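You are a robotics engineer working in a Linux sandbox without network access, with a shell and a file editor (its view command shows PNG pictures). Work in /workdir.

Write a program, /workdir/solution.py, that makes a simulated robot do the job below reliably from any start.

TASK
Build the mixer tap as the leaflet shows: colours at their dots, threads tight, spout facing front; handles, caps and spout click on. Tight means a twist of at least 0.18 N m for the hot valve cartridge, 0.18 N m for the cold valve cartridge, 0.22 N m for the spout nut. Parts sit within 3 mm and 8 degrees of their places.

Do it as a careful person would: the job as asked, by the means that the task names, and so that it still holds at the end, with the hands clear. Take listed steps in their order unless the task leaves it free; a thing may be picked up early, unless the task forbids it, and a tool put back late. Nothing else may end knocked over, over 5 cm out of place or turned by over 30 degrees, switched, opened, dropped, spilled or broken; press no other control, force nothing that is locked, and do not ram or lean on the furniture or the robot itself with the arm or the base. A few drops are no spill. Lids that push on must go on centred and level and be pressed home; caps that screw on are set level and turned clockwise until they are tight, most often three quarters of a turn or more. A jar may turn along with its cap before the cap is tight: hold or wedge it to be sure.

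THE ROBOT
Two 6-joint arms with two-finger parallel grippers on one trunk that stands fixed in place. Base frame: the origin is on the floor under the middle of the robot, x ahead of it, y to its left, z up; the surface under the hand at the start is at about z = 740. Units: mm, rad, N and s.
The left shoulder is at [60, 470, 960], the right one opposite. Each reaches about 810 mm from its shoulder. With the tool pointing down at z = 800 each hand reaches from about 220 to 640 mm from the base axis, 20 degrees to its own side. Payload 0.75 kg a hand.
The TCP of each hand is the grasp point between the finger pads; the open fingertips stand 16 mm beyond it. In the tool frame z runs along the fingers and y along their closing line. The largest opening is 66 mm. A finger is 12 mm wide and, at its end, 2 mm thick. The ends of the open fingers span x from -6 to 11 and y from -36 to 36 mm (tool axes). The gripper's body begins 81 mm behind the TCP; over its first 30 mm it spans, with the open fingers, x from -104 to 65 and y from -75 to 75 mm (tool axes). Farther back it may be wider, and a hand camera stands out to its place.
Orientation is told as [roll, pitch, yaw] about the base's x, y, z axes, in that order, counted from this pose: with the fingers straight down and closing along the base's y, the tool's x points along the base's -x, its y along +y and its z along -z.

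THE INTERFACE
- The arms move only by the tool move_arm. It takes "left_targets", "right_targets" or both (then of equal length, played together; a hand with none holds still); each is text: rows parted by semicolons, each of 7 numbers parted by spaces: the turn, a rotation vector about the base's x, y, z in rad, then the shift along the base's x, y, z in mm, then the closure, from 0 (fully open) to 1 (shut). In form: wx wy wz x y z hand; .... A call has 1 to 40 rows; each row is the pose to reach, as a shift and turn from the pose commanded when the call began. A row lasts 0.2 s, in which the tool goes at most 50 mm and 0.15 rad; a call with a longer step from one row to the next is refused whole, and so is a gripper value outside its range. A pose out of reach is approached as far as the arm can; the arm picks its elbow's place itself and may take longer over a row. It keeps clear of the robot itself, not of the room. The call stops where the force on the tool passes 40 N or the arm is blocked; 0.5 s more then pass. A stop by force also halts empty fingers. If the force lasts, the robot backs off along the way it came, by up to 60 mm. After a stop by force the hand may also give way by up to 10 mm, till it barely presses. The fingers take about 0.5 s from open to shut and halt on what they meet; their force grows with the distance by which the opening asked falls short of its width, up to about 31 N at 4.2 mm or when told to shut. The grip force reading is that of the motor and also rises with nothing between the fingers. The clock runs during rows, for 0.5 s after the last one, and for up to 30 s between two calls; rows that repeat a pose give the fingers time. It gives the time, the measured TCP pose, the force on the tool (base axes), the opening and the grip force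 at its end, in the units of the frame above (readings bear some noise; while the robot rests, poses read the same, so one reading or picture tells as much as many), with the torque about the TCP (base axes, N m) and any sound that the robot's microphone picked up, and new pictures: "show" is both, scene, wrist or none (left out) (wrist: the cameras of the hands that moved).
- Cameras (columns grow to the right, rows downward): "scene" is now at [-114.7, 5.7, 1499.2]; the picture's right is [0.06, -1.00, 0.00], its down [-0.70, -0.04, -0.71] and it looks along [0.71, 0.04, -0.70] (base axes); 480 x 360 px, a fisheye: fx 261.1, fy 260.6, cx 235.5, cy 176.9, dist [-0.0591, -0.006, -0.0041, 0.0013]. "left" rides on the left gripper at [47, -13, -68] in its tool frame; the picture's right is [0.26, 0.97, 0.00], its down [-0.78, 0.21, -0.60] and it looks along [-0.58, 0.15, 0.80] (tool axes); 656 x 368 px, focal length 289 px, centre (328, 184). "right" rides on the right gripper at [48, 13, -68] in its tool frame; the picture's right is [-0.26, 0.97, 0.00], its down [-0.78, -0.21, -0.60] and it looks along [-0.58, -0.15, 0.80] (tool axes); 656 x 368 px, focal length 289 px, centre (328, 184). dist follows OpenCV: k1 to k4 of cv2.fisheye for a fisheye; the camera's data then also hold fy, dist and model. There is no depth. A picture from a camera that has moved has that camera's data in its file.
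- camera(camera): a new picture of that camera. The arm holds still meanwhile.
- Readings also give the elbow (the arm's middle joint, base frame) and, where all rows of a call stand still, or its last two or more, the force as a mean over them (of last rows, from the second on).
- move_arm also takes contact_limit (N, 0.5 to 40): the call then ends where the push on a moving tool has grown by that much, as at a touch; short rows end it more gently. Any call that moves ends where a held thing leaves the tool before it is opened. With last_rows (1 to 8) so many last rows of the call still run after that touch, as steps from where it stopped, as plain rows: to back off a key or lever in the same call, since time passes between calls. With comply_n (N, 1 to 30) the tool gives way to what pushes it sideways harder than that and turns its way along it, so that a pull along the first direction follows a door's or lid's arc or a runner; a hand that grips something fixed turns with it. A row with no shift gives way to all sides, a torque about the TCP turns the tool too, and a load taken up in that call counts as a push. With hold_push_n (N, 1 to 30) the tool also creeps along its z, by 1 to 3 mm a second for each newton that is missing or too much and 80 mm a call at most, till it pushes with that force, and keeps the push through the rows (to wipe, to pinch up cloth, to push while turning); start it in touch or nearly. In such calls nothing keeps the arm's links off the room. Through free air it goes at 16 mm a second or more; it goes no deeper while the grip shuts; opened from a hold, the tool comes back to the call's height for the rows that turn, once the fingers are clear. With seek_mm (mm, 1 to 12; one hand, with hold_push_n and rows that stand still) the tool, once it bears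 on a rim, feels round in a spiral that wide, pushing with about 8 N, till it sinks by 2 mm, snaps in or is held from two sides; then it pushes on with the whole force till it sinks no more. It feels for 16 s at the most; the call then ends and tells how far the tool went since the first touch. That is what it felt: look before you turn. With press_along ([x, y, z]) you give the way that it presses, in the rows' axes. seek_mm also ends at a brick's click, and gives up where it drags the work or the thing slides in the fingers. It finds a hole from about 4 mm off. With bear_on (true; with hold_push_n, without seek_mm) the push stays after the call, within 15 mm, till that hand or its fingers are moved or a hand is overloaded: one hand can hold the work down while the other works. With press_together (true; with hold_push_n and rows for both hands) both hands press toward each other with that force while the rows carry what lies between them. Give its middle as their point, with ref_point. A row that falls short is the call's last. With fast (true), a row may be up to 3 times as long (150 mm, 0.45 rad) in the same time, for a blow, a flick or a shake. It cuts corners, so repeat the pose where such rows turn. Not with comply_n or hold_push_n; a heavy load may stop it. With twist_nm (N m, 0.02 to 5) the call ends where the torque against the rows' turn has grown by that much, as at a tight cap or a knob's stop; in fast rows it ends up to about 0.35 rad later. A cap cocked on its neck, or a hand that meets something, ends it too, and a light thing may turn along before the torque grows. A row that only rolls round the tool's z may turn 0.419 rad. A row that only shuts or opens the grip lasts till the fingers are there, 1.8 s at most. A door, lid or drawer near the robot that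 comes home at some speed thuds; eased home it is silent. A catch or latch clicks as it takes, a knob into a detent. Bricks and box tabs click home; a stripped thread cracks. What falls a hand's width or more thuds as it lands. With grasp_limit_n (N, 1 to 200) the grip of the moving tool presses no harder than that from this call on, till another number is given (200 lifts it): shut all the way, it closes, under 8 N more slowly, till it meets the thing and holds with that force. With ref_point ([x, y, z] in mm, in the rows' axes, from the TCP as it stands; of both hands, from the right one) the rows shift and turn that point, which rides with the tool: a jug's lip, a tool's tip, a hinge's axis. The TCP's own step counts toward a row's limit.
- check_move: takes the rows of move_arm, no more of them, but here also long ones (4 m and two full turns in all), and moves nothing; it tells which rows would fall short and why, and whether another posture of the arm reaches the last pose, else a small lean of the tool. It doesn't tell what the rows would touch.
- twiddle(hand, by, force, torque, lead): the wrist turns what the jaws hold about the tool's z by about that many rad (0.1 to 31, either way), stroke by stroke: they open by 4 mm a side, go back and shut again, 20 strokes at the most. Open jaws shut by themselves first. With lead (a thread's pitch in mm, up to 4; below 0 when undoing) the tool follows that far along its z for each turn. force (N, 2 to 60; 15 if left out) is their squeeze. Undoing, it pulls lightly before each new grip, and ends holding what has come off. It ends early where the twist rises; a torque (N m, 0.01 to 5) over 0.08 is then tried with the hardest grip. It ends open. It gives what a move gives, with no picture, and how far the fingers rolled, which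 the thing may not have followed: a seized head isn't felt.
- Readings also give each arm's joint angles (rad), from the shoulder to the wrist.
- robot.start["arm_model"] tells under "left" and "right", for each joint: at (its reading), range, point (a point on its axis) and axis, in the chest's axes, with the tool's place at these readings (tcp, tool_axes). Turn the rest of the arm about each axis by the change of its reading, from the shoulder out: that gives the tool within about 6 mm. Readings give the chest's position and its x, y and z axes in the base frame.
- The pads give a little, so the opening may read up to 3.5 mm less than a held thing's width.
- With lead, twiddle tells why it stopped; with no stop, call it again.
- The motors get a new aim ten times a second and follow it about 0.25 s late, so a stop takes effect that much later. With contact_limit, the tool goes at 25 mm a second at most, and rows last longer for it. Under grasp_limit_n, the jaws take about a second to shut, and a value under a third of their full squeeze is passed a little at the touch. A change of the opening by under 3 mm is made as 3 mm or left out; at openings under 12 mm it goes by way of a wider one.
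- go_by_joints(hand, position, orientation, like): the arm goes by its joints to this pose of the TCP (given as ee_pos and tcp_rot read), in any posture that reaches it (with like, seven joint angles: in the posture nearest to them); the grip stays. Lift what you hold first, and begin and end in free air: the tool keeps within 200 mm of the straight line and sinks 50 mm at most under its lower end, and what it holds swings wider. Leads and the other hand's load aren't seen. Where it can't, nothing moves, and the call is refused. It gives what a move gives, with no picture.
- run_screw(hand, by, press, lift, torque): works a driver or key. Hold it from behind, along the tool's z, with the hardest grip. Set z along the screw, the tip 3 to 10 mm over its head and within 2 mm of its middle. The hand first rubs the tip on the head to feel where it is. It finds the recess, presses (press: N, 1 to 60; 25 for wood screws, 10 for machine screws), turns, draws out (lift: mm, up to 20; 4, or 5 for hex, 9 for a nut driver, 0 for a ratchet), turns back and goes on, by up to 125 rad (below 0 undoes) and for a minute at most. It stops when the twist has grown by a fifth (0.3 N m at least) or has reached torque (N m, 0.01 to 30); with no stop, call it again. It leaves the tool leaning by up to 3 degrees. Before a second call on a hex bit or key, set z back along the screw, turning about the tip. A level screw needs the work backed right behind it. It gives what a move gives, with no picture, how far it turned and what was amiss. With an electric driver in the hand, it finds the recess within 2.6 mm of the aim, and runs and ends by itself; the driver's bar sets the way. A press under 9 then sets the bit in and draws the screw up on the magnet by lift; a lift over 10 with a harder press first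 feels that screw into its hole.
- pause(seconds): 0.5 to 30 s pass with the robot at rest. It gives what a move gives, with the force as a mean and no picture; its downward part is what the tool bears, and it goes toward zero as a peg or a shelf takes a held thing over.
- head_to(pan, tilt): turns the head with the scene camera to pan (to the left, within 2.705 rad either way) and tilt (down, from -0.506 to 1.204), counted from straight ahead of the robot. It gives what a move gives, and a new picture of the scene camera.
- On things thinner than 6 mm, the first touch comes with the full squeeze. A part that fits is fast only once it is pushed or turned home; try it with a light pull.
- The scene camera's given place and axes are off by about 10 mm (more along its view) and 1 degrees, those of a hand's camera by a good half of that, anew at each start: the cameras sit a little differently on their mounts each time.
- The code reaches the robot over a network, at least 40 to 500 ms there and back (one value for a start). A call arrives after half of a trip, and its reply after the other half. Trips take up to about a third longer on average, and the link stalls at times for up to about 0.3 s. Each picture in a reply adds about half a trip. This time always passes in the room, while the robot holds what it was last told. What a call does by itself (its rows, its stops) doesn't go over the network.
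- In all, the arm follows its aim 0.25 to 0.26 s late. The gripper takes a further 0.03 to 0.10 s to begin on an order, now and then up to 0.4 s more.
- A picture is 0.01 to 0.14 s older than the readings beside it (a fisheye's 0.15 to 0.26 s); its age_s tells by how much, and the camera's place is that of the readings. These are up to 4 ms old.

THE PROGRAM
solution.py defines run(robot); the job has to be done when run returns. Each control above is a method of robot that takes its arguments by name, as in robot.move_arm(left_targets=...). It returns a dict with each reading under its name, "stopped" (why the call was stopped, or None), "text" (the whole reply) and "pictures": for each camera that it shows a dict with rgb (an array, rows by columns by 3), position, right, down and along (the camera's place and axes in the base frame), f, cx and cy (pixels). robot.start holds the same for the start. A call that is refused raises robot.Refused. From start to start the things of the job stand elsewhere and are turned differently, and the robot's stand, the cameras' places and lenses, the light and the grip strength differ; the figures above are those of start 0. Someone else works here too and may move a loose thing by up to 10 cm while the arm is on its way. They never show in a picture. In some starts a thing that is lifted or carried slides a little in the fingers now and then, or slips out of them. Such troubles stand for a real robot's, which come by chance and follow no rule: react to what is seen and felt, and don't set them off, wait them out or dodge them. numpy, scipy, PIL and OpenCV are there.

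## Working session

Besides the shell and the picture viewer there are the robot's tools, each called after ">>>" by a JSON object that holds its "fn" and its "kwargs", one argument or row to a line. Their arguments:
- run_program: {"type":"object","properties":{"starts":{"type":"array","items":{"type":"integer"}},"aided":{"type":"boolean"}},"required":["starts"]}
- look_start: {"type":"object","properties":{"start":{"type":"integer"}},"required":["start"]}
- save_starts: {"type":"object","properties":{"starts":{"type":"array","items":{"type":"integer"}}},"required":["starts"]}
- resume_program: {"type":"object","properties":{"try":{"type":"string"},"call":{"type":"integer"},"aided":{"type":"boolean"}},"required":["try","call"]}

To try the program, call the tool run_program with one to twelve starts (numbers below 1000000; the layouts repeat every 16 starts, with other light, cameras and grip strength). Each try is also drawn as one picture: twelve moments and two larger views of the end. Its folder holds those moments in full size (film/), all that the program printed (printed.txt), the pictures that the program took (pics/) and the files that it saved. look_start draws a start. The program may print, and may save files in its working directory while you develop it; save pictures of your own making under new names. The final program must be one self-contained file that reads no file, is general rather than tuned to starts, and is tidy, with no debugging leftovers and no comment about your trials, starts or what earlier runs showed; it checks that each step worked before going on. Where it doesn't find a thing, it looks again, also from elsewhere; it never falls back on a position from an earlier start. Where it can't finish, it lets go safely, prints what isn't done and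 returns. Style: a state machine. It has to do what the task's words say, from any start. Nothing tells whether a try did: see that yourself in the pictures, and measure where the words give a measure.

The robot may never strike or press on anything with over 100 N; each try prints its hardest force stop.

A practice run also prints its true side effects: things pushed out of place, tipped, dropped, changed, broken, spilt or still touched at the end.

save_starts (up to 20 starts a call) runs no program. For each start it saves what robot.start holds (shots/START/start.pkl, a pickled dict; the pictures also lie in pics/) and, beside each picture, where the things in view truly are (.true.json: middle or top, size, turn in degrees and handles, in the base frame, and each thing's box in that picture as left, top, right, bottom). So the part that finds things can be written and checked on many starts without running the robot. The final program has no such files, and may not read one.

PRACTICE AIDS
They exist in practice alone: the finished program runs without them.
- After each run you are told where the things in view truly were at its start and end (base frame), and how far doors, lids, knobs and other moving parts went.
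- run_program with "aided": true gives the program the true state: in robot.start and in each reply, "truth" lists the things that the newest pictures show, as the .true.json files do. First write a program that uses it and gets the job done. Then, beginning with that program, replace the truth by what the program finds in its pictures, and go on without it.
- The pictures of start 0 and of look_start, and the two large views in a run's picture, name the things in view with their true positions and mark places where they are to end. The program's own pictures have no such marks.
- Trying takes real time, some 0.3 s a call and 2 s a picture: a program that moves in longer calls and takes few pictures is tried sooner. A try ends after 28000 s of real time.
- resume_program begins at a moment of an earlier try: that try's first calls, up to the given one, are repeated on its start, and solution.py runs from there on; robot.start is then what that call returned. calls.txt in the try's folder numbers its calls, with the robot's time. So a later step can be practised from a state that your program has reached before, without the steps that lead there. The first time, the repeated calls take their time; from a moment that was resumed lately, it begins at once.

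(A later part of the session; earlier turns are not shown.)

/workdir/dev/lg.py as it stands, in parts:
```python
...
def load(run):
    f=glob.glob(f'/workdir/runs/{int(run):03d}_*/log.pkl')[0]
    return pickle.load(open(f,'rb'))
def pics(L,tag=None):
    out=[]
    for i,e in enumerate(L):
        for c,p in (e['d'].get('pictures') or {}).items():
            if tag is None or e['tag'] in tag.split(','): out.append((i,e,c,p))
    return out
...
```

```bash
cd /workdir; cat dev/debug.py dev/xlib.py dev/e3.py dev/sh.py dev/build.sh
```

```text
# ---- dev layer
import pickle, os, time, sys, base64, zlib
np.set_printoptions(precision=2, suppress=True, linewidth=200)
LOG = []
SHOTS = []
class Spy:
    def __init__(s, robot, n=0):
        s.__dict__.update(r=robot, start=robot.start, n=n, truth={}, Refused=robot.Refused)
    def __getattr__(s, name):
        if name.startswith('__'): raise AttributeError(name)
        def call(**kw):
            d = getattr(s.r, name)(**kw); s.n += 1
            LOG.append(dict(n=s.n, name=name, kw=kw, d=d))
            if d.get('stopped'): print(f'  [{s.n}] STOP', d['stopped'])
            for l in d['text'].split('\n'):
                if l.startswith(('sound', 'heard')) or 'click' in l or 'thud' in l or 'crack' in l: print(f'  [{s.n}] ~~', l)
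            if d.get('truth'): s.truth = d['truth']
            return d
        return call
    def __reduce__(s): return (int, (s.n,))
def overlay(view, shapes, frame, label, scale=2):
    im = cv2.resize((255 * (view.rgb.clip(0, 255) / 255) ** .8).astype(np.uint8), None, fx=scale, fy=scale, interpolation=cv2.INTER_CUBIC)
    e = outline(view, shapes, frame, view.hidden) if shapes else None
    if e is not None:
        off, g = find_edges(view, e, 2)
        for p, o, gg in zip(e.pixels, off, g):
            cv2.circle(im, tuple(np.round(((p + .5) * scale - .5) * 8).astype(int).tolist()), 8, (0, 255, 0) if abs(o) < 1.2 and gg > 3 else (255, 0, 255), -1, cv2.LINE_AA, 3)
    im = np.ascontiguousarray(im[::-1, ::-1]); cv2.putText(im, label, (4, 20), 0, .7, (255, 255, 0), 2)
    return im
SPY = [None]
def snap(view, shapes, frame, label):
    n = SPY[0].n if SPY[0] else 0; k = sum(s == n for s in SHOTS); SHOTS.append(n)
    cv2.imwrite(f'o{n:04d}_{k}.jpg', overlay(view, shapes, frame, f'{n} {label}')[..., ::-1], [1, 88])
_locate = locate
def locate(view, shapes, frame, pivot, covariance, *a, **k):
    m = _locate(view, shapes, frame, pivot, covariance, *a, **k)
    txt = f'{m.share:.2f} {m.count:.0f} r{np.round(m.twist[:3] / DEG, 1)} t{np.round(m.twist[3:], 1)}'
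    if VERBOSE: print(f'  [{SPY[0].n}] fit', txt)
    snap(view, shapes, frame @ displacement(m.twist, pivot), txt)
    return m
VERBOSE = True
def dump():
    pickle.dump(LOG, open('log.pkl', 'wb'))
def save_state(state):
    pickle.dump(state, open(f'state{SPY[0].n:04d}.pkl', 'wb'))
def truth(name):
    return [(t['centre'], t['yaw'], t['tilt']) for t in SPY[0].truth if name in t['name']]
def register():
    import types
    m = types.ModuleType(__name__); m.__dict__.update(globals()); sys.modules[__name__] = m
def load_state(run, n):
    import glob
    return pickle.load(open(glob.glob(f'/workdir/runs/{run:03d}_*/state{n:04d}.pkl')[0], 'rb'))
def run(robot):
    register(); r = SPY[0] = Spy(robot); t = time.time()
    try: main(r)
    finally: dump(); print('real', round(time.time() - t), 'cpu', round(time.process_time()), 'calls', r.n)
def body_shapes(B): return moved(BASE + SOCKETS['hot'] + SOCKETS['cold'] + SOCKETS['middle'], B)
def calibrate(A, B):
    A.follow([A.joints_for(pose([280, 400 * A.sign, 900], attitude(0, -15 * DEG)))])
    print('fingers', A.find_own_fingers(), inv(A.eye)[:3, 3])
    c = B[:3, 3] + 30 * UP
    for k, (dh, lean, dist) in enumerate([(0, 0, 280), (50, 10, 220), (-40, 10, 220), (0, 25, 180)]):
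        if A.sign < 0: lean += 25; dh *= .5; dist += 40
        A.follow([A.joints_for(A.viewpoint(c, A.radial(c) + dh * DEG, lean * DEG, dist, 130))])
        A.sight(A.look(), body_shapes(B), c, reach=60 if k == 0 else 16, turns=np.arange(-9, 10, 3) * DEG if k == 0 else (0,))
    print(A.errors[:6] / DEG, A.errors[6:9])
def pad_point(lean, d):
    """tool point in the middle of the pad, d above its lowest corner; and that corner's depth"""
    xs, zs = np.meshgrid(np.arange(-16, 17, .25), np.arange(-24, 16.1, .25))
    ok = (xs > -1.5 - .349 * (16 - zs)) & (xs < 8.4 + .2025 * (16 - zs))
    P = np.c_[xs[ok], 0 * xs[ok], zs[ok]]; h = (P @ attitude(0, lean).T)[:, 2]
    return P[np.abs(h - h.min() - d) < .2].mean(0)
def grasp_pose(T, heading, lean, low, mid):
    Rr = attitude(heading, lean)
    return pose(apply(T, [0, 0, mid]) - Rr @ pad_point(lean, mid - low), Rr)
def hop(A, T, z=870):
    a = raised(A.tool, max(0, z - A.tool[2, 3])); b = raised(T, max(0, z - T[2, 3]))
    A.follow(A.line(a) + A.line(T, b))
def see_part(A, kind, T, loose=4, reach=24):
    D = A.sight(A.look(), moved(MODELS[kind], T), T[:3, 3] + 5 * UP, spread([.01, .01, 20 if 'handle' in kind else .01], [loose, loose, .3]), reach)
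    if D is None: print('NOT SEEN', kind); return T
    T = D @ T; print(kind, 'at', T[:3, 3]); return T
def in_hand(A, kind, H, v=None):
    v = v or A.look(); sh = moved(MODELS[kind], H); c = H[:3, 3] + 0
    m = locate(v, sh, A.eye, c, spread([1.5, 5, 1.5], [2, .5, 2]), 8)
    return displacement(m.twist, c) @ H, v
def see_body(A, B, kind=None, H=None):
    v = A.look()
    if kind:
        H, _ = in_hand(A, kind, H, v); v.hidden = v.hidden | v.cover(moved([SOLID[kind]], H), A.eye, 4)
    A.sight(v, body_shapes(B), apply(B, [0, 0, 40]), reach=0)
    return H
SOLID = {'seal': lathe('x', (15, 0), (15, 6.5)), 'ring': lathe('x', (17, 0), (17, 6)), 'nut': lathe('x', (22, 0), (22, 21)), 'shroud': lathe('x', (22, 0), (18, 39))}
for c in 'red', 'blue':
    SOLID[c + ' cartridge'] = lathe('x', (8.5, 0), (13.3, 16), (13.3, 32), (3.5, 62)); SOLID[c + ' cap'] = lathe('x', (9.5, 0), (9.5, 11)); SOLID[c + ' handle'] = lathe('x', (11, 0), (28, 14), (28, 22), (4, 29))
def level(T):
    """T with its z made upright by the least turn"""
    z = T[:3, 2]; ax = np.cross(z, UP); s = norm(ax)
    return pose(T[:3, 3], turn_by(ax / max(s, 1e-9) * np.arctan2(s, z[2])) @ T[:3, :3])
def seat_pose(A, H, target, heading, lean):
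    """tool pose that puts the held part upright at target"""
    T = pose([0, 0, 0], attitude(heading, lean)) @ H
    return pose(target, level(T)[:3, :3]) @ inv(H)
def tilt(T): return np.degrees(np.arccos(np.clip(T[2, 2], -1, 1)))
def report(A, H, target, tag=''):
    P = A.tool @ H; print(f'  [{SPY[0].n}] {tag} off', P[:3, 3] - target, 'tilt', round(tilt(P), 1), 'lag', np.round((A.command - A.q) * 1e3), 'F', A.force, A.torque, 'w', A.width)
def push(A, F, point, **kw):
    J = slopes(A.tool_at, A.q, point); return A.send([A.command + J[3:].T @ F / STIFFNESS], **kw)
def resume(r, run, n):
    S = load_state(run, n); r.n = n
    for A in S['L'], S['R']: A.robot = r; A.read(r.start) if A.side + '_ee_pos' in r.start else None
    return S
def main(r):
    L, R = Arm(r, 'left'), Arm(r, 'right'); B = pose([490, 150, 740.])
    R.follow([R.joints_for(pose([250, -430, 950], attitude(0, 0)))])
    calibrate(L, B); S = dict(L=L, R=R, B=B); save_state(S)
    for xy, y, lean, force in (((309, 134), PORT, 0, 6), ((604, 140), -PORT, 20 * DEG, 12)):
        T = pose([*xy, 740.]); h = L.radial(xy)
        hop(L, raised(grasp_pose(T, h, lean, 1.2, 4), 45)); T = see_part(L, 'seal', T)
        G = grasp_pose(T, h, lean, 1.2, 4); L.opening = 44; L.glide(raised(G, 14)); L.settle(raised(G, 12)); T = see_part(L, 'seal', T, 1, 0)
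        G = grasp_pose(T, h, lean, 1.2, 4); L.glide(G, pace=.2); L.settle(G, height=.7); print('grasp miss', L.tool[:3, 3] - G[:3, 3], L.force)
        L.grip(0, force); print('width', L.width, L.reply['left_gripper_force']); L.send([L.command], rest=3); print('width', L.width)
        H = inv(L.tool) @ T; H[1, 3] = 0
        L.glide(raised(L.tool, 30), pace=.4); H, _ = in_hand(L, 'seal', H); print('width', L.width, truth('seal'))
        tg = apply(B, [0, y, FLANGE_TOP]); h = L.radial(tg)
        hop(L, raised(seat_pose(L, H, tg, h, lean), 25), 830); H = see_body(L, B, 'seal', H)
        P = seat_pose(L, H, tg, h, lean); L.glide(raised(P, 9), pace=.3); L.settle(raised(P, 7), H[:3, 3]); H = see_body(L, B, 'seal', H)
        P = seat_pose(L, H, tg, h, lean); L.settle(raised(P, 6), H[:3, 3]); report(L, H, tg, 'hover'); save_state(S)
        for z in (3, 1, -1, -3):
            c = L.lead([L.joints_for(raised(P, z))]) if z == 3 else [L.command + L.joints_for(raised(P, z)) - L.joints_for(raised(P, z + 2))]
            L.send(c); report(L, H, tg, f'z{z}')
        H = see_body(L, B, 'seal', H); report(L, H, tg, 'seen')
        L.grip(40); report(L, H, tg, 'open'); L.glide(raised(L.tool, 30), pace=.3); L.grip(66); see_body(L, B); print(truth('seal'))
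    save_state(S)
import sys,glob,cv2,numpy as np,argparse
a=argparse.ArgumentParser();a.add_argument('run');a.add_argument('ns',nargs='*');a.add_argument('-c',type=int,default=3);a.add_argument('-s',type=float,default=.5);a.add_argument('--crop');a.add_argument('--raw',action='store_true');a.add_argument('-g',type=float,default=1);a.add_argument('--last',type=int)
a=a.parse_args();d=glob.glob('/workdir/runs/'+(f'{int(a.run):03d}_*' if a.run.isdigit() else a.run))[0]
def want(n): return not a.ns or any((int(s.split('-')[0])<=n<=int(s.split('-')[-1])) if '_' not in s else False for s in a.ns)
ims=[]
if a.raw:
    import pickle
    for e in pickle.load(open(d+'/log.pkl','rb')):
        if want(e['n']):
            for c,p in (e['d'].get('pictures') or {}).items():
                im=p['rgb'][...,::-1] if c=='scene' else p['rgb'][::-1,::-1,::-1]
                ims.append((f"{e['n']}",cv2.resize(np.ascontiguousarray(im),None,fx=2,fy=2,interpolation=cv2.INTER_CUBIC)))
else:
    for f in sorted(glob.glob(d+'/o*.jpg')):
        k=f.split('/')[-1][1:-4]
        if want(int(k.split('_')[0])) or k.lstrip('0') in a.ns: ims.append((k if a.crop else '',cv2.imread(f)))
if a.last: ims=ims[-a.last:]
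x0,y0,x1,y1=map(int,a.crop.split(',')) if a.crop else (0,0,9999,9999)
out=[]
for k,i in ims:
    i=cv2.resize((255*(i[y0:y1,x0:x1]/255)**a.g).astype(np.uint8),None,fx=a.s,fy=a.s,interpolation=cv2.INTER_AREA if a.s<1 else cv2.INTER_CUBIC);cv2.putText(i,k,(3,14),0,.5,(0,255,255),1);out.append(i)
h=max(i.shape[0] for i in out);w=max(i.shape[1] for i in out);W=np.zeros((h*((len(out)+a.c-1)//a.c),w*a.c,3),np.uint8)
for k,i in enumerate(out): W[k//a.c*h:k//a.c*h+i.shape[0],k%a.c*w:k%a.c*w+i.shape[1]]=i
cv2.imwrite('/workdir/pics/m.png',W);print(len(out),W.shape)
#!/bin/bash
# usage: build.sh extra files...
cd /workdir; cat src/[0-9]*.py "$@" > solution.py; python3 -m py_compile solution.py && wc -l solution.py
```

View /workdir/start0/pics/000_scene.png

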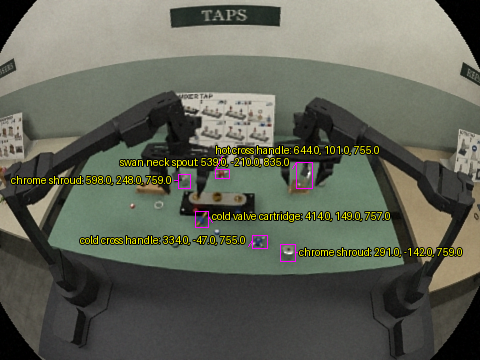

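```bash
cd /workdir; cat dev/vis.py | head -150; cat dev/dv.py; cat dev/mod0.py; cat dev/t11.py; cat dev/lg.py
```

```text
import numpy as np, cv2
from scipy.spatial.transform import Rotation as Rot
def rv(R): return Rot.from_matrix(R).as_rotvec()
def rm(w): return Rot.from_rotvec(w).as_matrix()
TABLE_RGB=np.array([110.,128.,105.])
LOOKS={'dark':(-.33,-.34,-.33),'light':(.4,0,.4),'steel':(1.1,-1.4,.9),'deck':(1.0,-1.1,.8),'brass':(.6,.1,-.75),'red':(.8,-.6,-.1),
       'blue':(-.5,-.3,.9),'white':(.1,.3,.4),'wood':(1.0,-.6,-.4)}
class View:
    def __init__(s,pic,gain):
        s.rgb=pic['rgb'].astype(np.float32)*gain.astype(np.float32); s.f=pic['f']; s.c=np.array([pic['cx']-.5,pic['cy']-.5]); s.h,s.w=s.rgb.shape[:2]; s.maps={}
    def project(s,X): return X[...,:2]/np.maximum(X[...,2:],1.)*s.f+s.c
    def ray(s,uv): return np.r_[(np.asarray(uv)-s.c)/s.f,1.]
    def map(s,look,blur):
        if (look,blur) not in s.maps: s.maps[look,blur]=cv2.GaussianBlur(s.rgb@np.float32(LOOKS[look]),(0,0),blur)
        return s.maps[look,blur]
    def read(s,look,blur,uv):
        m=uv.reshape(len(uv),-1,2).astype(np.float32)
        return cv2.remap(s.map(look,blur),m,None,cv2.INTER_LINEAR,borderMode=cv2.BORDER_REPLICATE).reshape(uv.shape[:-1])
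def table_gain(rgb):
    a=cv2.blur(rgb,(5,5)).reshape(-1,3).astype(float)
    m=(a[:,1]>a[:,0]*1.05)&(a[:,1]>a[:,2]*1.08)&(a[:,1]>60)
    return TABLE_RGB/np.median(a[m],0)
class Shape:
    def __init__(s,pts,look,weight=1.): s.pts=np.asarray(pts,float); s.look=look; s.weight=weight
def circle(r,z,x=0,y=0,n=40):
    a=np.arange(n)*2*np.pi/n
    return np.c_[x+r*np.cos(a),y+r*np.sin(a),np.full(n,float(z))]
def lathe(profile,look,x=0,y=0,weight=1.): return Shape(np.vstack([circle(r,z,x,y) for r,z in profile]),look,weight)
def loop(corners,n=12):
    c=np.asarray(corners,float); k=np.arange(n)[:,None,None]/n
    return (c*(1-k)+np.roll(c,-1,0)*k).reshape(-1,3)
def hull(view,X):
    idx=np.flatnonzero(X[:,2]>8)
    if len(idx)<3: return None,None
    uv=view.project(X[idx]); h=cv2.convexHull(uv.astype(np.float32),returnPoints=False).ravel()
    return (idx[h],uv[h]) if len(h)>2 else (None,None)
def paint(img,uv,value): cv2.fillConvexPoly(img,np.round(uv*8).astype(np.int32),value,cv2.LINE_8,3)
def cover(view,shapes,R,t,grow=0):
    m=np.zeros((view.h,view.w),np.uint8)
    for s in shapes:
        h,uv=hull(view,s.pts@R.T+t)
        if h is not None: paint(m,uv,1)
    return cv2.dilate(m,cv2.getStructuringElement(cv2.MORPH_ELLIPSE,(2*grow+1,)*2)) if grow else m
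def outline(view,shapes,R,t,mask=None,gap=4.):
    label=np.full((view.h,view.w),255,np.uint8); S=[]
    for k,s in enumerate(shapes):
        X=s.pts@R.T+t; h,uv=hull(view,X)
        if h is None: continue
        paint(label,uv,k)
        if not s.weight: continue
        d=np.roll(uv,-1,0)-uv; ln=np.hypot(*d.T)+1e-9; cum=np.r_[0,np.cumsum(ln)]
        at=np.arange(.5*min(gap,cum[-1]/12),cum[-1],min(gap,cum[-1]/12)); e=np.searchsorted(cum,at,'right')-1; u=(at-cum[e])/ln[e]
        p=uv[e]+d[e]*u[:,None]; ok=(p>4).all(1)&(p[:,0]<view.w-5)&(p[:,1]<view.h-5)
        e,u,p=e[ok],u[ok],p[ok]; a,b=h[e],np.roll(h,-1)[e]
        u=u*X[a,2]/(u*X[a,2]+(1-u)*X[b,2])
        S.append((np.full(len(e),k),a,b,u,s.pts[a]*(1-u[:,None])+s.pts[b]*u[:,None],p,np.c_[d[e,1],-d[e,0]]/ln[e,None]))
    if not S: return None
    k,a,b,u,P,p,n=[np.concatenate(c) for c in zip(*S)]
    def at(img,off): q=np.round(p+off*n).astype(int); return img[q[:,1],q[:,0]]
    looks=np.array([s.look for s in shapes]+['']*(256-len(shapes)))
    inner,outer=at(label,-1.5),at(label,2)
    ok=((inner<=k)|(inner==255)|(looks[inner]==looks[k]))&((outer<k)|(outer==255))&(looks[outer]!=looks[k])
    if mask is not None: ok&=at(mask,0)==0
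    if not ok.any(): return None
    return dict(k=k[ok],a=a[ok],b=b[ok],u=u[ok],P=P[ok],p=p[ok],n=n[ok],look=looks[k[ok]],w=np.array([s.weight for s in shapes])[k[ok]])
def find_edges(view,o,reach):
    off=np.arange(-reach-1.5,reach+1.6,.5); n=o['n']; tan=np.c_[-n[:,1],n[:,0]]
    uv=o['p'][:,None,None]+off[None,:,None,None]*n[:,None,None]+np.array([-1.,0,1.])[None,None,:,None]*tan[:,None,None]
    prof=np.zeros(uv.shape[:2])
    for look in set(o['look']):
        i=o['look']==look; prof[i]=view.read(look,.7,uv[i]).mean(2)
    g=(prof[:,:-4]-prof[:,4:])/2; off=off[2:-2]
    peak=np.zeros_like(g); peak[:,1:-1]=g[:,1:-1]*((g[:,1:-1]>=g[:,:-2])&(g[:,1:-1]>g[:,2:]))
    j=np.argmax(np.minimum(peak,12+peak/4)*np.exp(-.5*(off/(reach+.5))**2),1).clip(1,len(off)-2); r=np.arange(len(j))
    a,b,c=g[r,j-1],g[r,j],g[r,j+1]
    return off[j]+.25*((a-c)/np.minimum(a-2*b+c,-1e-6)).clip(-2,2),peak[r,j]
def fit(view,shapes,R,t,info,pivot=np.zeros(3),mask=None,reaches=(8,5,3,2,2),start=None,gap=4.):
    """pose (R,t) model->camera; info: 6x6 prior information about (rot in model axes, shift of pivot in model axes)"""
    R_0,c_0=R,R@pivot+t
    if start is not None: R,t=start
    share=0;H=info;o=None
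    for reach in reaches:
        o=outline(view,shapes,R,t,mask,gap)
        if o is None: return R,t,0,0,info,None
        d,g=find_edges(view,o,reach); q=o['p']+d[:,None]*o['n']; w0=o['w']*np.clip((g-2)/5,0,1)
        for it in range(3):
            X=o['P']@R.T+t; r=((q-view.project(X))*o['n']).sum(1)
            G=(np.c_[o['n'],-(o['n']*X[:,:2]).sum(1)/X[:,2]]*view.f/X[:,2:])@R
            J=np.c_[np.cross(o['P']-pivot,G),G]
            w=w0/(1+(r/(.25*reach*(1.6-.3*it)))**2)**2/.8**2
            H=(J.T*w)@J+info; c=R@pivot+t
            x=np.linalg.solve(H,(J.T*w)@r-info@np.r_[rv(R_0.T@R),R_0.T@(c-c_0)])
            c=c+R@x[3:]; R=R@rm(x[:3]); t=c-R@pivot
        good=(np.abs(r)<1.2)&(g>3); o.update(q=q,good=good,r=r,w=w)
    return R,t,good.mean(),good.sum(),H,o
def prior(ang,pos): return np.diag(1/np.r_[np.radians(np.ones(3)*ang),np.ones(3)*pos]**2)
def guesses(view,shapes,R,t,pivot,mask,shift,turns,scales,keep):
    o=outline(view,shapes,R,t,None,5.)
    if o is None: return []
    pick=np.linspace(0,len(o['p'])-1,min(len(o['p']),220)).astype(int)
    p,n,look,w=o['p'][pick],o['n'][pick],o['look'][pick],o['w'][pick]
    c=R@pivot+t; mid=view.project(c); steps=np.arange(-(shift//2)*2,shift+1,2)
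    grads={}
    for name in set(look):
        m=view.map(name,1.6); g=np.dstack([cv2.Sobel(m,-1,1,0),cv2.Sobel(m,-1,0,1)])/-8
        if mask is not None: g[mask>0]=0
        g[[0,-1]]=g[:,[0,-1]]=0
        grads[name]=g/(np.linalg.norm(g,axis=2,keepdims=True)+3)
    found=[]
    for turn in np.radians(turns):
        A=np.array([[np.cos(turn),-np.sin(turn)],[np.sin(turn),np.cos(turn)]]); m=n@A.T
        for scale in scales:
            q=np.round(mid+scale*(p-mid)@A.T).astype(int); score=0
            for name,g in grads.items():
                i=look==name; G=g[(q[i,1,None]+steps).clip(0,view.h-1)[:,:,None],(q[i,0,None]+steps).clip(0,view.w-1)[:,None,:]]
                a=np.maximum(G[...,0]*m[i,0,None,None]+G[...,1]*m[i,1,None,None],0)
                score=score+np.tensordot(w[i],a**3,1)
            y,x=np.unravel_index(score.argmax(),score.shape); found.append((score[y,x],turn,scale,steps[x],steps[y]))
    out=[];seen=[]
    for _,turn,scale,dx,dy in sorted(found,reverse=True):
        if any(np.hypot(dx-x,dy-y)<5 for x,y in seen): continue
        seen.append((dx,dy)); a=c/np.linalg.norm(c); b=view.ray(mid+[dx,dy]); b/=np.linalg.norm(b)
        Rn=rm(a*turn)@R; out.append((Rn,b*np.linalg.norm(c)/scale-Rn@pivot))
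        if len(out)==keep: break
    return out
def locate(view,shapes,R,t,info,pivot=np.zeros(3),mask=None,shift=24,turns=(0,),scales=(.95,1,1.05),keep=2,reaches=(6,4,3,2,2)):
    best=(R,t,0,0,info,None)
    for start in guesses(view,shapes,R,t,pivot,mask,shift,turns,scales,keep):
        r=fit(view,shapes,R,t,info,pivot,mask,reaches,start)
        if r[3]>best[3]: best=r
    return best
from lg import *
from kin import *
from vis import *
np.set_printoptions(precision=2,suppress=True,linewidth=170)
def draw(view,os,scale=2,gamma=.8):
    im=cv2.resize((255*(view.rgb.clip(0,255)/255)**gamma).astype(np.uint8),None,fx=scale,fy=scale,interpolation=cv2.INTER_CUBIC)
    for o in os:
        if o is None: continue
        for i,p in enumerate(o['p']):
            g=o.get('good',np.ones(len(o['p']),bool))[i]
            cv2.circle(im,tuple(np.round(((p+.5)*scale-.5)*8).astype(int).tolist()),8,(0,255,0) if g else (255,0,255),-1,cv2.LINE_AA,3)
    return im
def campose(p): return np.array([p['right'],p['down'],p['along']]),np.array(p['position'])
def bundle(par,free,obs,poses,pri,reaches=(10,6,4,3,2,2),psig=None,verbose=True):
    """obs: list of (view,pose key,fn(par)->shapes,maskfn(par,R,t) or None); poses key->(R,t); pri key->(R0,t0,info)"""
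    par=dict(par);poses=dict(poses);keys=list(poses);p0=dict(par);nf=len(free)
    for reach in reaches:
        O=[]
        for v,key,fn,mf in obs:
            R,t=poses[key];o=outline(v,fn(par),R,t,mf(par,R,t) if mf else None)
            if o is not None:
                d,g=find_edges(v,o,reach);o['q']=o['p']+d[:,None]*o['n'];o['w0']=o['w']*np.clip((g-2)/5,0,1);o['g']=g
            O.append(o)
        def pts(sh,o):
            off=np.cumsum([0]+[len(s.pts) for s in sh]);A=np.vstack([s.pts for s in sh])
            return A[off[o['k']]+o['a']]*(1-o['u'][:,None])+A[off[o['k']]+o['b']]*o['u'][:,None]
        for it in range(2):
            N=nf+6*len(keys);H=np.zeros((N,N));b=np.zeros(N);cache={};rs=[]
            for (v,key,fn,mf),o in zip(obs,O):
                if o is None: continue
                if fn not in cache: cache[fn]=[fn(par)]+[fn({**par,f:par[f]+.01}) for f in free]
                R,t=poses[key];P=pts(cache[fn][0],o);X=P@R.T+t;r=((o['q']-v.project(X))*o['n']).sum(1)
                G=(np.c_[o['n'],-(o['n']*X[:,:2]).sum(1)/X[:,2]]*v.f/X[:,2:])@R
                J=np.zeros((len(r),N));k=nf+6*keys.index(key);J[:,k:k+6]=np.c_[np.cross(P,G),G]
                for j in range(nf): J[:,j]=(G*(pts(cache[fn][j+1],o)-P)).sum(1)/.01
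                w=o['w0']/(1+(r/(.35*reach))**2)**2/.5**2;H+=(J.T*w)@J;b+=(J.T*w)@r;o['good']=(abs(r)<1)&(o['g']>3);o['r']=r;rs.append(r[o['w0']>.3])
            for j,f in enumerate(free): sg=(psig or {}).get(f,5);H[j,j]+=1/sg**2;b[j]-=(par[f]-p0[f])/sg**2
            for i,key in enumerate(keys):
                k=nf+6*i;R,t=poses[key];Ra,ta,info=pri[key];H[k:k+6,k:k+6]+=info;b[k:k+6]-=info@np.r_[rv(Ra.T@R),Ra.T@(t-ta)]
            x=np.linalg.solve(H,b)
            for j,f in enumerate(free): par[f]+=x[j]
            for i,key in enumerate(keys): k=nf+6*i;R,t=poses[key];poses[key]=(R@rm(x[k:k+3]),t+R@x[k+3:k+6])
        if verbose: print(reach,'med',np.median(np.abs(np.concatenate(rs))).round(3),end='; ')
    C=np.sqrt(np.diag(np.linalg.inv(H)))
    if verbose: print('\n',', '.join(f'{f}={par[f]:.2f}({C[j]:.2f})' for j,f in enumerate(free)))
    return par,poses,O
def handeye(d,side,p):
    R,c=campose(p);Rt=rpy2R(d[side+'_tcp_rot']);R=Rot.from_matrix(R@Rt).as_matrix()
    return R,-R@Rt.T@(c-d[side+'_ee_pos'])
from dv import *
def fingers(w,full=False):
    out=[]
    for s in(1,-1):
        k=1.5 if full else 1
        P=np.array([[-1.5,0,16],[8.4,0,16],[-1.5,1.6,16],[8.4,1.6,16],[-1.5-13.95*k,3.7*k,16-40*k],[8.4+8.1*k,3.7*k,16-40*k],[8.4+8.1*k,1.6+17.4*k,16-40*k]])
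        P[:,1]=s*(P[:,1]+w/2); out.append(Shape(P,'dark'))
    return out
def roots(w): return [Shape([[x,s*(w/2+y),z] for x in(-18,22) for y in(-1,25) for z in(-20,-24)],'dark') for s in(1,-1)]
def calib(v,d,side):
    R,t=handeye(d,side,d['pictures'][side]);w=d[side+'_width']
    for reaches in((40,30,25,20,15,10),(6,4,3,2,2)):
        Rr,tt=(R,t) if reaches[0]==40 else (Rr,tt)
        Rr,tt,sh,n,H,o=fit(v,fingers(w),R,t,prior(.4,6),mask=cover(v,roots(w),Rr,tt,2),reaches=reaches,start=(Rr,tt))
    return Rr,tt,sh
def stadium(h,r,z,n=40):
    a=np.arange(n)*2*np.pi/n
    return np.c_[r*np.cos(a),r*np.sin(a)+h*np.sign(np.sin(a)+1e-9*np.cos(a)),np.full(n,z)]
def body(p):
    S=[Shape(np.vstack([loop([[p['px0'],-p['py'],z],[p['px1'],-p['py'],z],[p['px1'],p['py'],z],[p['px0'],p['py'],z]]) for z in(0,p['pz'])]),'dark')]
    for x in(p['sx0'],p['sx1']):
        for y in(-p['sy'],p['sy']): S.append(lathe([(p['sr'],p['sz'])],'light',x,y))
    S+=[lathe([(p['dr'],p['dz'])],'red',p['dx'],p['dy']),lathe([(p['dr'],p['dz'])],'blue',p['dx'],-p['dy'])]
    a=np.arange(-4,5)*np.pi/8
    end=np.c_[p['kr']*np.sin(a),p['kh']+p['kr']*np.cos(a)]
    deck=np.vstack([end,-end])
    S.append(Shape(np.vstack([loop(np.c_[deck,np.full(len(deck),z)],8) for z in(p['pz'],p['kz'])]),'dark',0))
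    S.append(Shape(loop(np.c_[deck,np.full(len(deck),p['kz'])],8),'deck'))
    for y in(-p['oy'],p['oy']):
        S+=[lathe([(p['fr'],p['kz']),(p['fr'],p['fz']-.7),(p['fr']-.7,p['fz'])],'brass',0,y),lathe([(p['cr'],p['fz']),(p['cr'],p['cz']-.6),(p['cr']-.6,p['cz'])],'brass',0,y)]
    S+=[lathe([(p['br'],p['kz']),(p['br'],p['bz']-.7),(p['br']-.7,p['bz'])],'brass'),lathe([(p['gr'],p['bz']),(p['gr'],p['gz']-.6),(p['gr']-.6,p['gz'])],'brass')]
    return S
def moved(S,R,t): return [Shape(s.pts@R.T+t,s.look,s.weight) for s in S]
LOOKS['grey']=(-.1,-.3,-.4);LOOKS['hole']=(-.5,0,-.5);LOOKS['gap']=(.33,.34,.33);LOOKS['bore']=(-.5,-.2,.3)
def lens(r,z0,z1,n=40):
    return circle(r,z1)
def seal(p): return [lathe([(p['s_ro']-.5,0),(p['s_ro'],.5),(p['s_ro'],p['s_h']-.5),(p['s_ro']-.5,p['s_h'])],'dark')]
def ring(p): return [lathe([(p['g_ro'],p['g_h'])],'white'),lathe([(p['g_ri'],p['g_h'])],'grey')]
def cap(p,c): return [lathe([(p['c_r'],0),(p['c_r'],p['c_s']),(p['c_t'],p['c_h'])],c),lathe([(p['c_w'],p['c_h']+.3)],'white')]
def nut(p): return [lathe([(p['n_r'],p['n_h'])],'steel'),lathe([(p['n_i'],p['n_z'])],'hole')]
def shroud(p): return [lathe([(p['u_r'],p['u_h'])],'steel'),lathe([(p['u_i'],p['u_z'])],'hole')]
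def rod(r,x0,x1,z,a,look,weight=1.):
    P=np.vstack([circle(r,x0,n=16),circle(r,x1,n=16)])[:,[2,0,1]]+[0,0,z]
    return Shape(P@rz(a).T,look,weight)
def handle(p,c):
    S=[lathe([(p['h_r0'],0),(p['h_r0'],p['h_z0'])],c),lathe([(p['h_r'],p['h_z1']),(p['h_r'],p['h_z2']),(p['h_rt'],p['h_z3'])],c)]
    for k in range(4): S+=[rod(p['h_sr'],p['h_r'],p['h_l0'],p['h_sz'],k*np.pi/2,'steel',.3),rod(p['h_kr'],p['h_l0'],p['h_l1'],p['h_sz'],k*np.pi/2,'steel',.3)]
    return S+[lathe([(p['h_p'],p['h_z3']),(p['h_p'],p['h_top'])],'un'+c)]
LOOKS['unred']=tuple(-np.array(LOOKS['red']));LOOKS['unblue']=tuple(-np.array(LOOKS['blue']))
def cart(p,c):
    return [lathe([(p['v_t']-.8,0),(p['v_t'],.8),(p['v_t'],p['v_z0'])],'brass'),lathe([(p['v_r'],p['v_z0']),(p['v_r'],p['v_z1'])],c),lathe([(p['v_n'],p['v_z1']),(p['v_n'],p['v_z2']-1),(p['v_n']-1,p['v_z2'])],c),lathe([(p['v_s'],p['v_z2']),(p['v_s'],p['v_z3']-.6),(p['v_s']-.6,p['v_z3'])],'brass')]
from mod0 import *
from scipy.optimize import least_squares
L=load(4);L5=load(5)
p=L5[3]['d']['pictures']['left'];gain=table_gain(p['rgb']);Rh,th,sh=calib(View(p,gain),L5[3]['d'],'left')
par,poses=pickle.load(open('ba2.pkl','rb'))
def qof(d): return ik(d['left_ee_pos'],rpy2R(d['left_tcp_rot']),1)
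D=[(i,qof(L[i]['d']),R.T@Rh,R.T@(th-t)) for i,(R,t) in poses.items() if L[i]['tag'] in('body','port')]
for i,q,R,p in D: print(i,np.degrees(q).round(),np.degrees(ik(p,R,1)-q))
def model(x,q,mode):
    dq=x[:6].copy()
    if 'g' in mode: dq=dq+x[15:21]*jac(q,1)[2]/500
    if 's' in mode: dq=dq+x[21:27]*q
    p,R=fk(q+dq,1)
    return p+R@x[6:9]*('t' in mode)+x[9:12]*('b' in mode),R@rm(x[12:15]*('r' in mode))
for mode in('b','tb','tbr','tbrg','tbrs'):
    def res(x):
        r=[]
        for i,q,R,p in D: pm,Rm=model(x,q,mode);r+=list(p-pm)+list(rv(Rm.T@R)*200)
        return np.r_[r,x*.01]
    r=least_squares(res,np.zeros(27));E=r.fun[:-27].reshape(-1,6)
    print(mode,'rms',E[:,:3].std(0),np.degrees(E[:,3:].std(0)/200),'dq',np.degrees(r.x[:6]),'t',r.x[6:9],'b',r.x[9:12],'r',np.degrees(r.x[12:15]),'g',np.degrees(r.x[15:21]),r.x[21:]*100)
import pickle,numpy as np,cv2,glob,sys
def load(run):
    f=glob.glob(f'/workdir/runs/{int(run):03d}_*/log.pkl')[0]
    return pickle.load(open(f,'rb'))
def pics(L,tag=None):
    out=[]
    for i,e in enumerate(L):
        for c,p in (e['d'].get('pictures') or {}).items():
            if tag is None or e['tag'] in tag.split(','): out.append((i,e,c,p))
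    return out
def sheet(ims,cols=3,scale=1.0,labels=None,rot=False,out='/workdir/pics/m.png'):
    ims=[cv2.resize(np.ascontiguousarray(i[::-1,::-1] if rot else i),None,fx=scale,fy=scale,interpolation=cv2.INTER_CUBIC if scale>1 else cv2.INTER_AREA) for i in ims]
    h=max(i.shape[0] for i in ims);w=max(i.shape[1] for i in ims)
    W=np.zeros((h*((len(ims)+cols-1)//cols),w*cols,3),np.uint8)
    for k,i in enumerate(ims):
        if i.ndim==2: i=np.repeat(i[...,None],3,2)
        if labels: cv2.putText(i,str(labels[k]),(4,16),0,.5,(255,255,0),1)
        W[(k//cols)*h:(k//cols)*h+i.shape[0],(k%cols)*w:(k%cols)*w+i.shape[1]]=i
    cv2.imwrite(out,W[...,::-1])
if __name__=='__main__':
    import argparse
    a=argparse.ArgumentParser();a.add_argument('run');a.add_argument('-t');a.add_argument('-i');a.add_argument('-c',type=int,default=3);a.add_argument('-s',type=float,default=1);a.add_argument('--crop');a.add_argument('-r',action='store_true');a.add_argument('-g',type=float,default=1)
    a=a.parse_args();P=pics(load(a.run),a.t)
    if a.i: P=[p for p in P if p[0] in list(map(int,a.i.split(',')))]
    x0,y0,x1,y1=map(int,a.crop.split(',')) if a.crop else (0,0,999,999)
    sheet([(255*(p[3]['rgb'][y0:y1,x0:x1]/255.)**a.g).astype(np.uint8) for p in P],a.c,a.s,[f"{p[0]} {p[1]['tag']} {p[2][0]}" for p in P],a.r)
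```

```bash
cd /workdir/dev; cat t10.py; python3 -c "
from lg import *
L=load(4)
for i,e,c,p in pics(L): print(i,e['tag'],c[0],end=' | ')
"; cat ../shots/4/pics/000_scene.true.json | python3 -c "
import json,sys
d=json.load(sys.stdin)
for t in (d if isinstance(d,list) else d.get('things',d)): print(t)
" | cut -c1-400; cat e1.py | head -60
```

```text
from mod0 import *
L=load(4);L5=load(5)
p=L5[3]['d']['pictures']['left'];gain=table_gain(p['rgb']);Rh,th,sh=calib(View(p,gain),L5[3]['d'],'left')
par,poses=pickle.load(open('ba1.pkl','rb'))
par.update(cr=11,cz=49.5,gz=60.2,n_z=20,h_r0=10,h_z0=12,h_r=11,h_z1=13,h_z2=23,h_rt=10,h_z3=24.5,h_sr=3.3,h_kr=4.3,h_l0=21,h_l1=27,h_sz=18,h_p=4,h_top=29,hax=316,hay=438,haa=5,hbx=574,hby=-44,hba=0,
 v_t=8.5,v_z0=16,v_r=13.3,v_z1=32,v_n=8.5,v_z2=39,v_s=3.5,v_z3=62,vax=610,vay=436,vaa=-139,vaz=13.3,vab=0)
T=['seal','seal2','ring','cap','cap2','nut','shroud','shroud2','ha','hb','va']
psig={k+a:.3 for k in T for a in'xy'};psig.update(cr=.01,cz=.01,gr=.01,gz=.01,vaz=.3,vab=1,vaa=1)
def part(p,k):
    S={'se':seal,'ri':ring,'nu':nut,'sh':shroud,'ca':lambda p:cap(p,'red' if k=='cap' else 'blue'),'ha':lambda p:handle(p,'red'),'hb':lambda p:handle(p,'blue'),'va':lambda p:cart(p,'blue')}[k[:2]](p)
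    if k=='va':
        R=rz(np.radians(p['vaa']))@ry(np.radians(90-p['vab']));return moved(S,R,np.array([p['vax'],p['vay'],740+p['vaz']])-R@[0,0,31])
    return moved(S,rz(np.radians(p.get(k+'a',0))),np.array([p[k+'x'],p[k+'y'],740]))
def bodyw(p): return moved(body(p),rz(p['byaw']/200),np.array([p['bx'],p['by'],740]))
def scene(p): return sum([part(p,k) for k in T],[])+bodyw(p)
def read(i): d=L[i]['d'];return rpy2R(d['left_tcp_rot']),np.array(d['left_ee_pos'])
def err(i,R,t): Rt,pt=read(i);return rv(Rt.T@R.T@Rh),R.T@(th-t)-pt
def pred(i,a): Rt,pt=read(i);R=Rh@(Rt@rm(a)).T;return R,th-R@(pt+[1,0,-2])
V={i:View(p,gain) for i,e,c,p in pics(L) if c=='left'}
M=cover(V[2],fingers(66,True),Rh,th,4)
for a in (41+180,41,-41,-41-180):
    par['vaa']=a;R,t=pred(38,np.radians([-2,1,6.5]));r=locate(V[38],part(par,'va'),R,t,prior(3,8),np.array([610,436,753]),M,30);print(a,r[2],r[3])
    if r[2]>.5: break
obs=[];pri={}
for i in V:
    tag=L[i]['tag']
    if i not in poses:
        R,t=pred(i,np.radians([-2,1,6.5]));k={'handle':'ha','cart':'va','seal':'seal2'}.get(tag,tag)
        if tag=='block':continue
        S,pv=(bodyw(par),np.array([490,150,780])) if tag in('body','port') else (part(par,k),np.array([par[k+'x'],par[k+'y'],755]))
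        R,t,sh,n,H,o=locate(V[i],S,R,t,prior(2,8),pv,M,30,(-3,0,3))
        print(i,tag,round(sh,2),end=';');poses[i]=(R,t)
    R,t=pred(i,np.radians([-2,1,6.5]));c=-R.T@t
    A=np.eye(6);A[3:,:3]=np.cross(np.eye(3),c).T
    pri[i]=(R,t,A.T@prior(2,8)@A);obs.append((V[i],i,scene,lambda *a:M))
par,poses,O=bundle(par,[k for k in par if k!='s_ri'],obs,poses,pri,(5,4,3,3,2,2),psig)
for i in sorted(poses): a,b=err(i,*poses[i]);print(i,L[i]['tag'],np.degrees(a),b,np.degrees(np.delete(L[i]['d']['left_joint angles'],2)).round())
pickle.dump((par,poses),open('ba2.pkl','wb'))
sheet([draw(o[0],[oo],2)[60:360,500:820] for o,oo in zip(obs,O) if o[1]>19 and o[1] not in(21,24,27,30,33,36)],5,1.1)
2 body l | 3 body l | 4 body l | 5 body l | 6 body l | 7 body l | 8 body l | 9 body l | 10 body l | 11 body l | 12 body l | 13 body l | 14 port l | 15 port l | 16 port l | 17 port l | 18 port l | 19 port l | 20 shroud l | 21 shroud l | 22 shroud l | 23 handle l | 24 handle l | 25 handle l | 26 cap l | 27 cap l | 28 cap l | 29 ring l | 30 ring l | 31 ring l | 32 nut l | 33 nut l | 34 nut l | 35 seal l | 36 seal l | 37 seal l | 38 cart l | 39 cart l | 40 block l | 41 block l | 42 block l | 44 spout r | 45 spout r | 46 spout r | 47 spout r | {'name': 'valve seal', 'centre': [309.0, 134.0, 743.0], 'size': [30.0, 30.0, 7.0], 'yaw': 67.0, 'tilt': 0, 'foot_top_z': [740.0, 747.0]}
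{'name': 'chrome shroud', 'centre': [427.0, 458.0, 759.0], 'size': [44.0, 44.0, 39.0], 'yaw': 64.0, 'tilt': 0, 'foot_top_z': [740.0, 779.0], 'box': [168, 104, 181, 119]}
{'name': 'valve seal', 'centre': [604.0, 140.0, 743.0], 'size': [30.0, 30.0, 7.0], 'yaw': -167.0, 'tilt': 0, 'foot_top_z': [740.0, 747.0]}
{'name': 'chrome shroud', 'centre': [441.0, -91.0, 759.0], 'size': [44.0, 44.0, 39.0], 'yaw': 30.0, 'tilt': 0, 'foot_top_z': [740.0, 779.0], 'box': [310, 138, 324, 155]}
{'name': 'nylon gland ring', 'centre': [432.0, 334.0, 743.0], 'size': [34.0, 34.0, 7.0], 'yaw': -37.0, 'tilt': 0, 'foot_top_z': [740.0, 747.0]}
{'name': 'spout nut', 'centre': [353.0, 205.0, 750.0], 'size': [44.0, 44.0, 21.0], 'yaw': -152.0, 'tilt': 0, 'foot_top_z': [740.0, 761.0], 'box': [224, 137, 237, 151]}
{'name': 'swan neck spout', 'centre': [539.0, -160.0, 835.0], 'size': [27.0, 105.0, 164.0], 'yaw': -90.0, 'tilt': 2, 'foot_top_z': [751.0, 918.0], 'box': [336, 105, 349, 127]}
{'name': 'hot valve cartridge', 'centre': [406.0, 89.0, 753.0], 'size': [27.0, 27.0, 62.0], 'yaw': 13.0, 'tilt': 90, 'foot_top_z': [737.0, 769.0], 'box': [259, 136, 276, 144]}
{'name': 'cold valve cartridge', 'centre': [610.0, 436.0, 753.0], 'size': [27.0, 27.0, 62.0], 'yaw': 131.0, 'tilt': 90, 'foot_top_z': [740.0, 767.0], 'box': [191, 81, 207, 87]}
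{'name': 'hot cross handle', 'centre': [316.0, 438.0, 755.0], 'size': [56.0, 56.0, 29.0], 'yaw': 5.0, 'tilt': 0, 'foot_top_z': [740.0, 769.0], 'box': [159, 128, 174, 141]}
{'name': 'cold cross handle', 'centre': [574.0, -44.0, 755.0], 'size': [56.0, 56.0, 29.0], 'yaw': 0.0, 'tilt': 0, 'foot_top_z': [740.0, 769.0], 'box': [304, 111, 318, 122]}
{'name': 'hot index cap', 'centre': [373.0, 299.0, 746.0], 'size': [19.0, 19.0, 11.0], 'yaw': -135.0, 'tilt': 0, 'foot_top_z': [740.0, 751.0]}
{'name': 'cold index cap', 'centre': [369.0, 101.0, 746.0], 'size': [19.0, 19.0, 11.0], 'yaw': 8.0, 'tilt': 0, 'foot_top_z': [740.0, 751.0]}
def body_shapes(B): return moved(BASE + SOCKETS['hot'] + SOCKETS['cold'] + SOCKETS['middle'], B)
def main(r):
    L, R = Arm(r, 'left'), Arm(r, 'right')
    R.follow([R.joints_for(pose([250, -430, 950], attitude(0, 0)))])
    L.follow([L.joints_for(pose([280, 400, 900], attitude(0, -15 * DEG)))])
    print('fingers', L.find_own_fingers(), inv(L.eye)[:3, 3])
    B = pose([490, 150, 740.]); c = B[:3, 3] + 30 * UP
    for k, (dh, lean, dist) in enumerate([(0, 0, 280), (50, 10, 220), (-40, 10, 220), (0, 25, 180), (20, 0, 150), (-20, 15, 150)]):
        L.follow([L.joints_for(L.viewpoint(c, L.radial(c) + dh * DEG, lean * DEG, dist, 130))])
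        v = L.look(); D = L.sight(v, body_shapes(B), c, reach=60 if k == 0 else 16, turns=np.arange(-9, 10, 3) * DEG if k == 0 else (0,))
        print(k, L.errors[:6] / DEG, L.errors[6:9], 'play', L.play * 1000)
    save_state(dict(L=L, R=R, B=B))
    # servo accuracy
    rng = np.random.default_rng(0)
    for k in range(8):
        T = pose([480, 200, 830] + rng.normal(size=3) * 6, attitude(L.radial(c) + rng.normal() * .05, 10 * DEG)); n = r.n
        L.glide(T); a = L.tool[:3, 3] - T[:3, 3]; L.settle(T)
        print('glide', a, 'settled', L.tool[:3, 3] - T[:3, 3], r.n - n, 'play', L.play * 1000)
    # stiffness: press closed fingertips on the table
    for lean in (0, 25):
        T = pose([330, 300, 740 + 16 + 10], attitude(L.radial([330, 300]) + (0 if lean == 0 else 50 * DEG), lean * DEG))
        T[:3, 3] = np.array([300, 300, 745.]) - T[:3, :3] @ [3, 0, 16]
        L.opening = 10; L.glide(raised(T, 80)); L.glide(T); L.settle(T)
        for k in range(1, 16):
            L.send(L.lead([L.joints_for(raised(T, -2.5 * k))]) if k == 1 else [L.command + L.joints_for(raised(T, -2.5 * k)) - L.joints_for(raised(T, -2.5 * (k - 1)))])
            print(k, 'tip', apply(L.tool, [3, 0, 16]) - [300, 300, 740], 'lag', (L.command - L.q) * 1000, L.force, L.torque)
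            if L.force[2] > 25 or L.reply['stopped']: break
        L.glide(raised(T, 80))
```

```bash
cd /workdir/dev; python3 lg.py 4 -i 38,39,40,41,44,45,46,47 -c 2 -s 1.2 -r -g 0.8; cp ../pics/m.png ../pics/m1.png;  python3 lg.py 4 -i 20,21,22,23,24,25,32,33,34 -c 3 -s 3 -r -g 0.8 --crop 240,20,420,170
```

```text
(no output)
```

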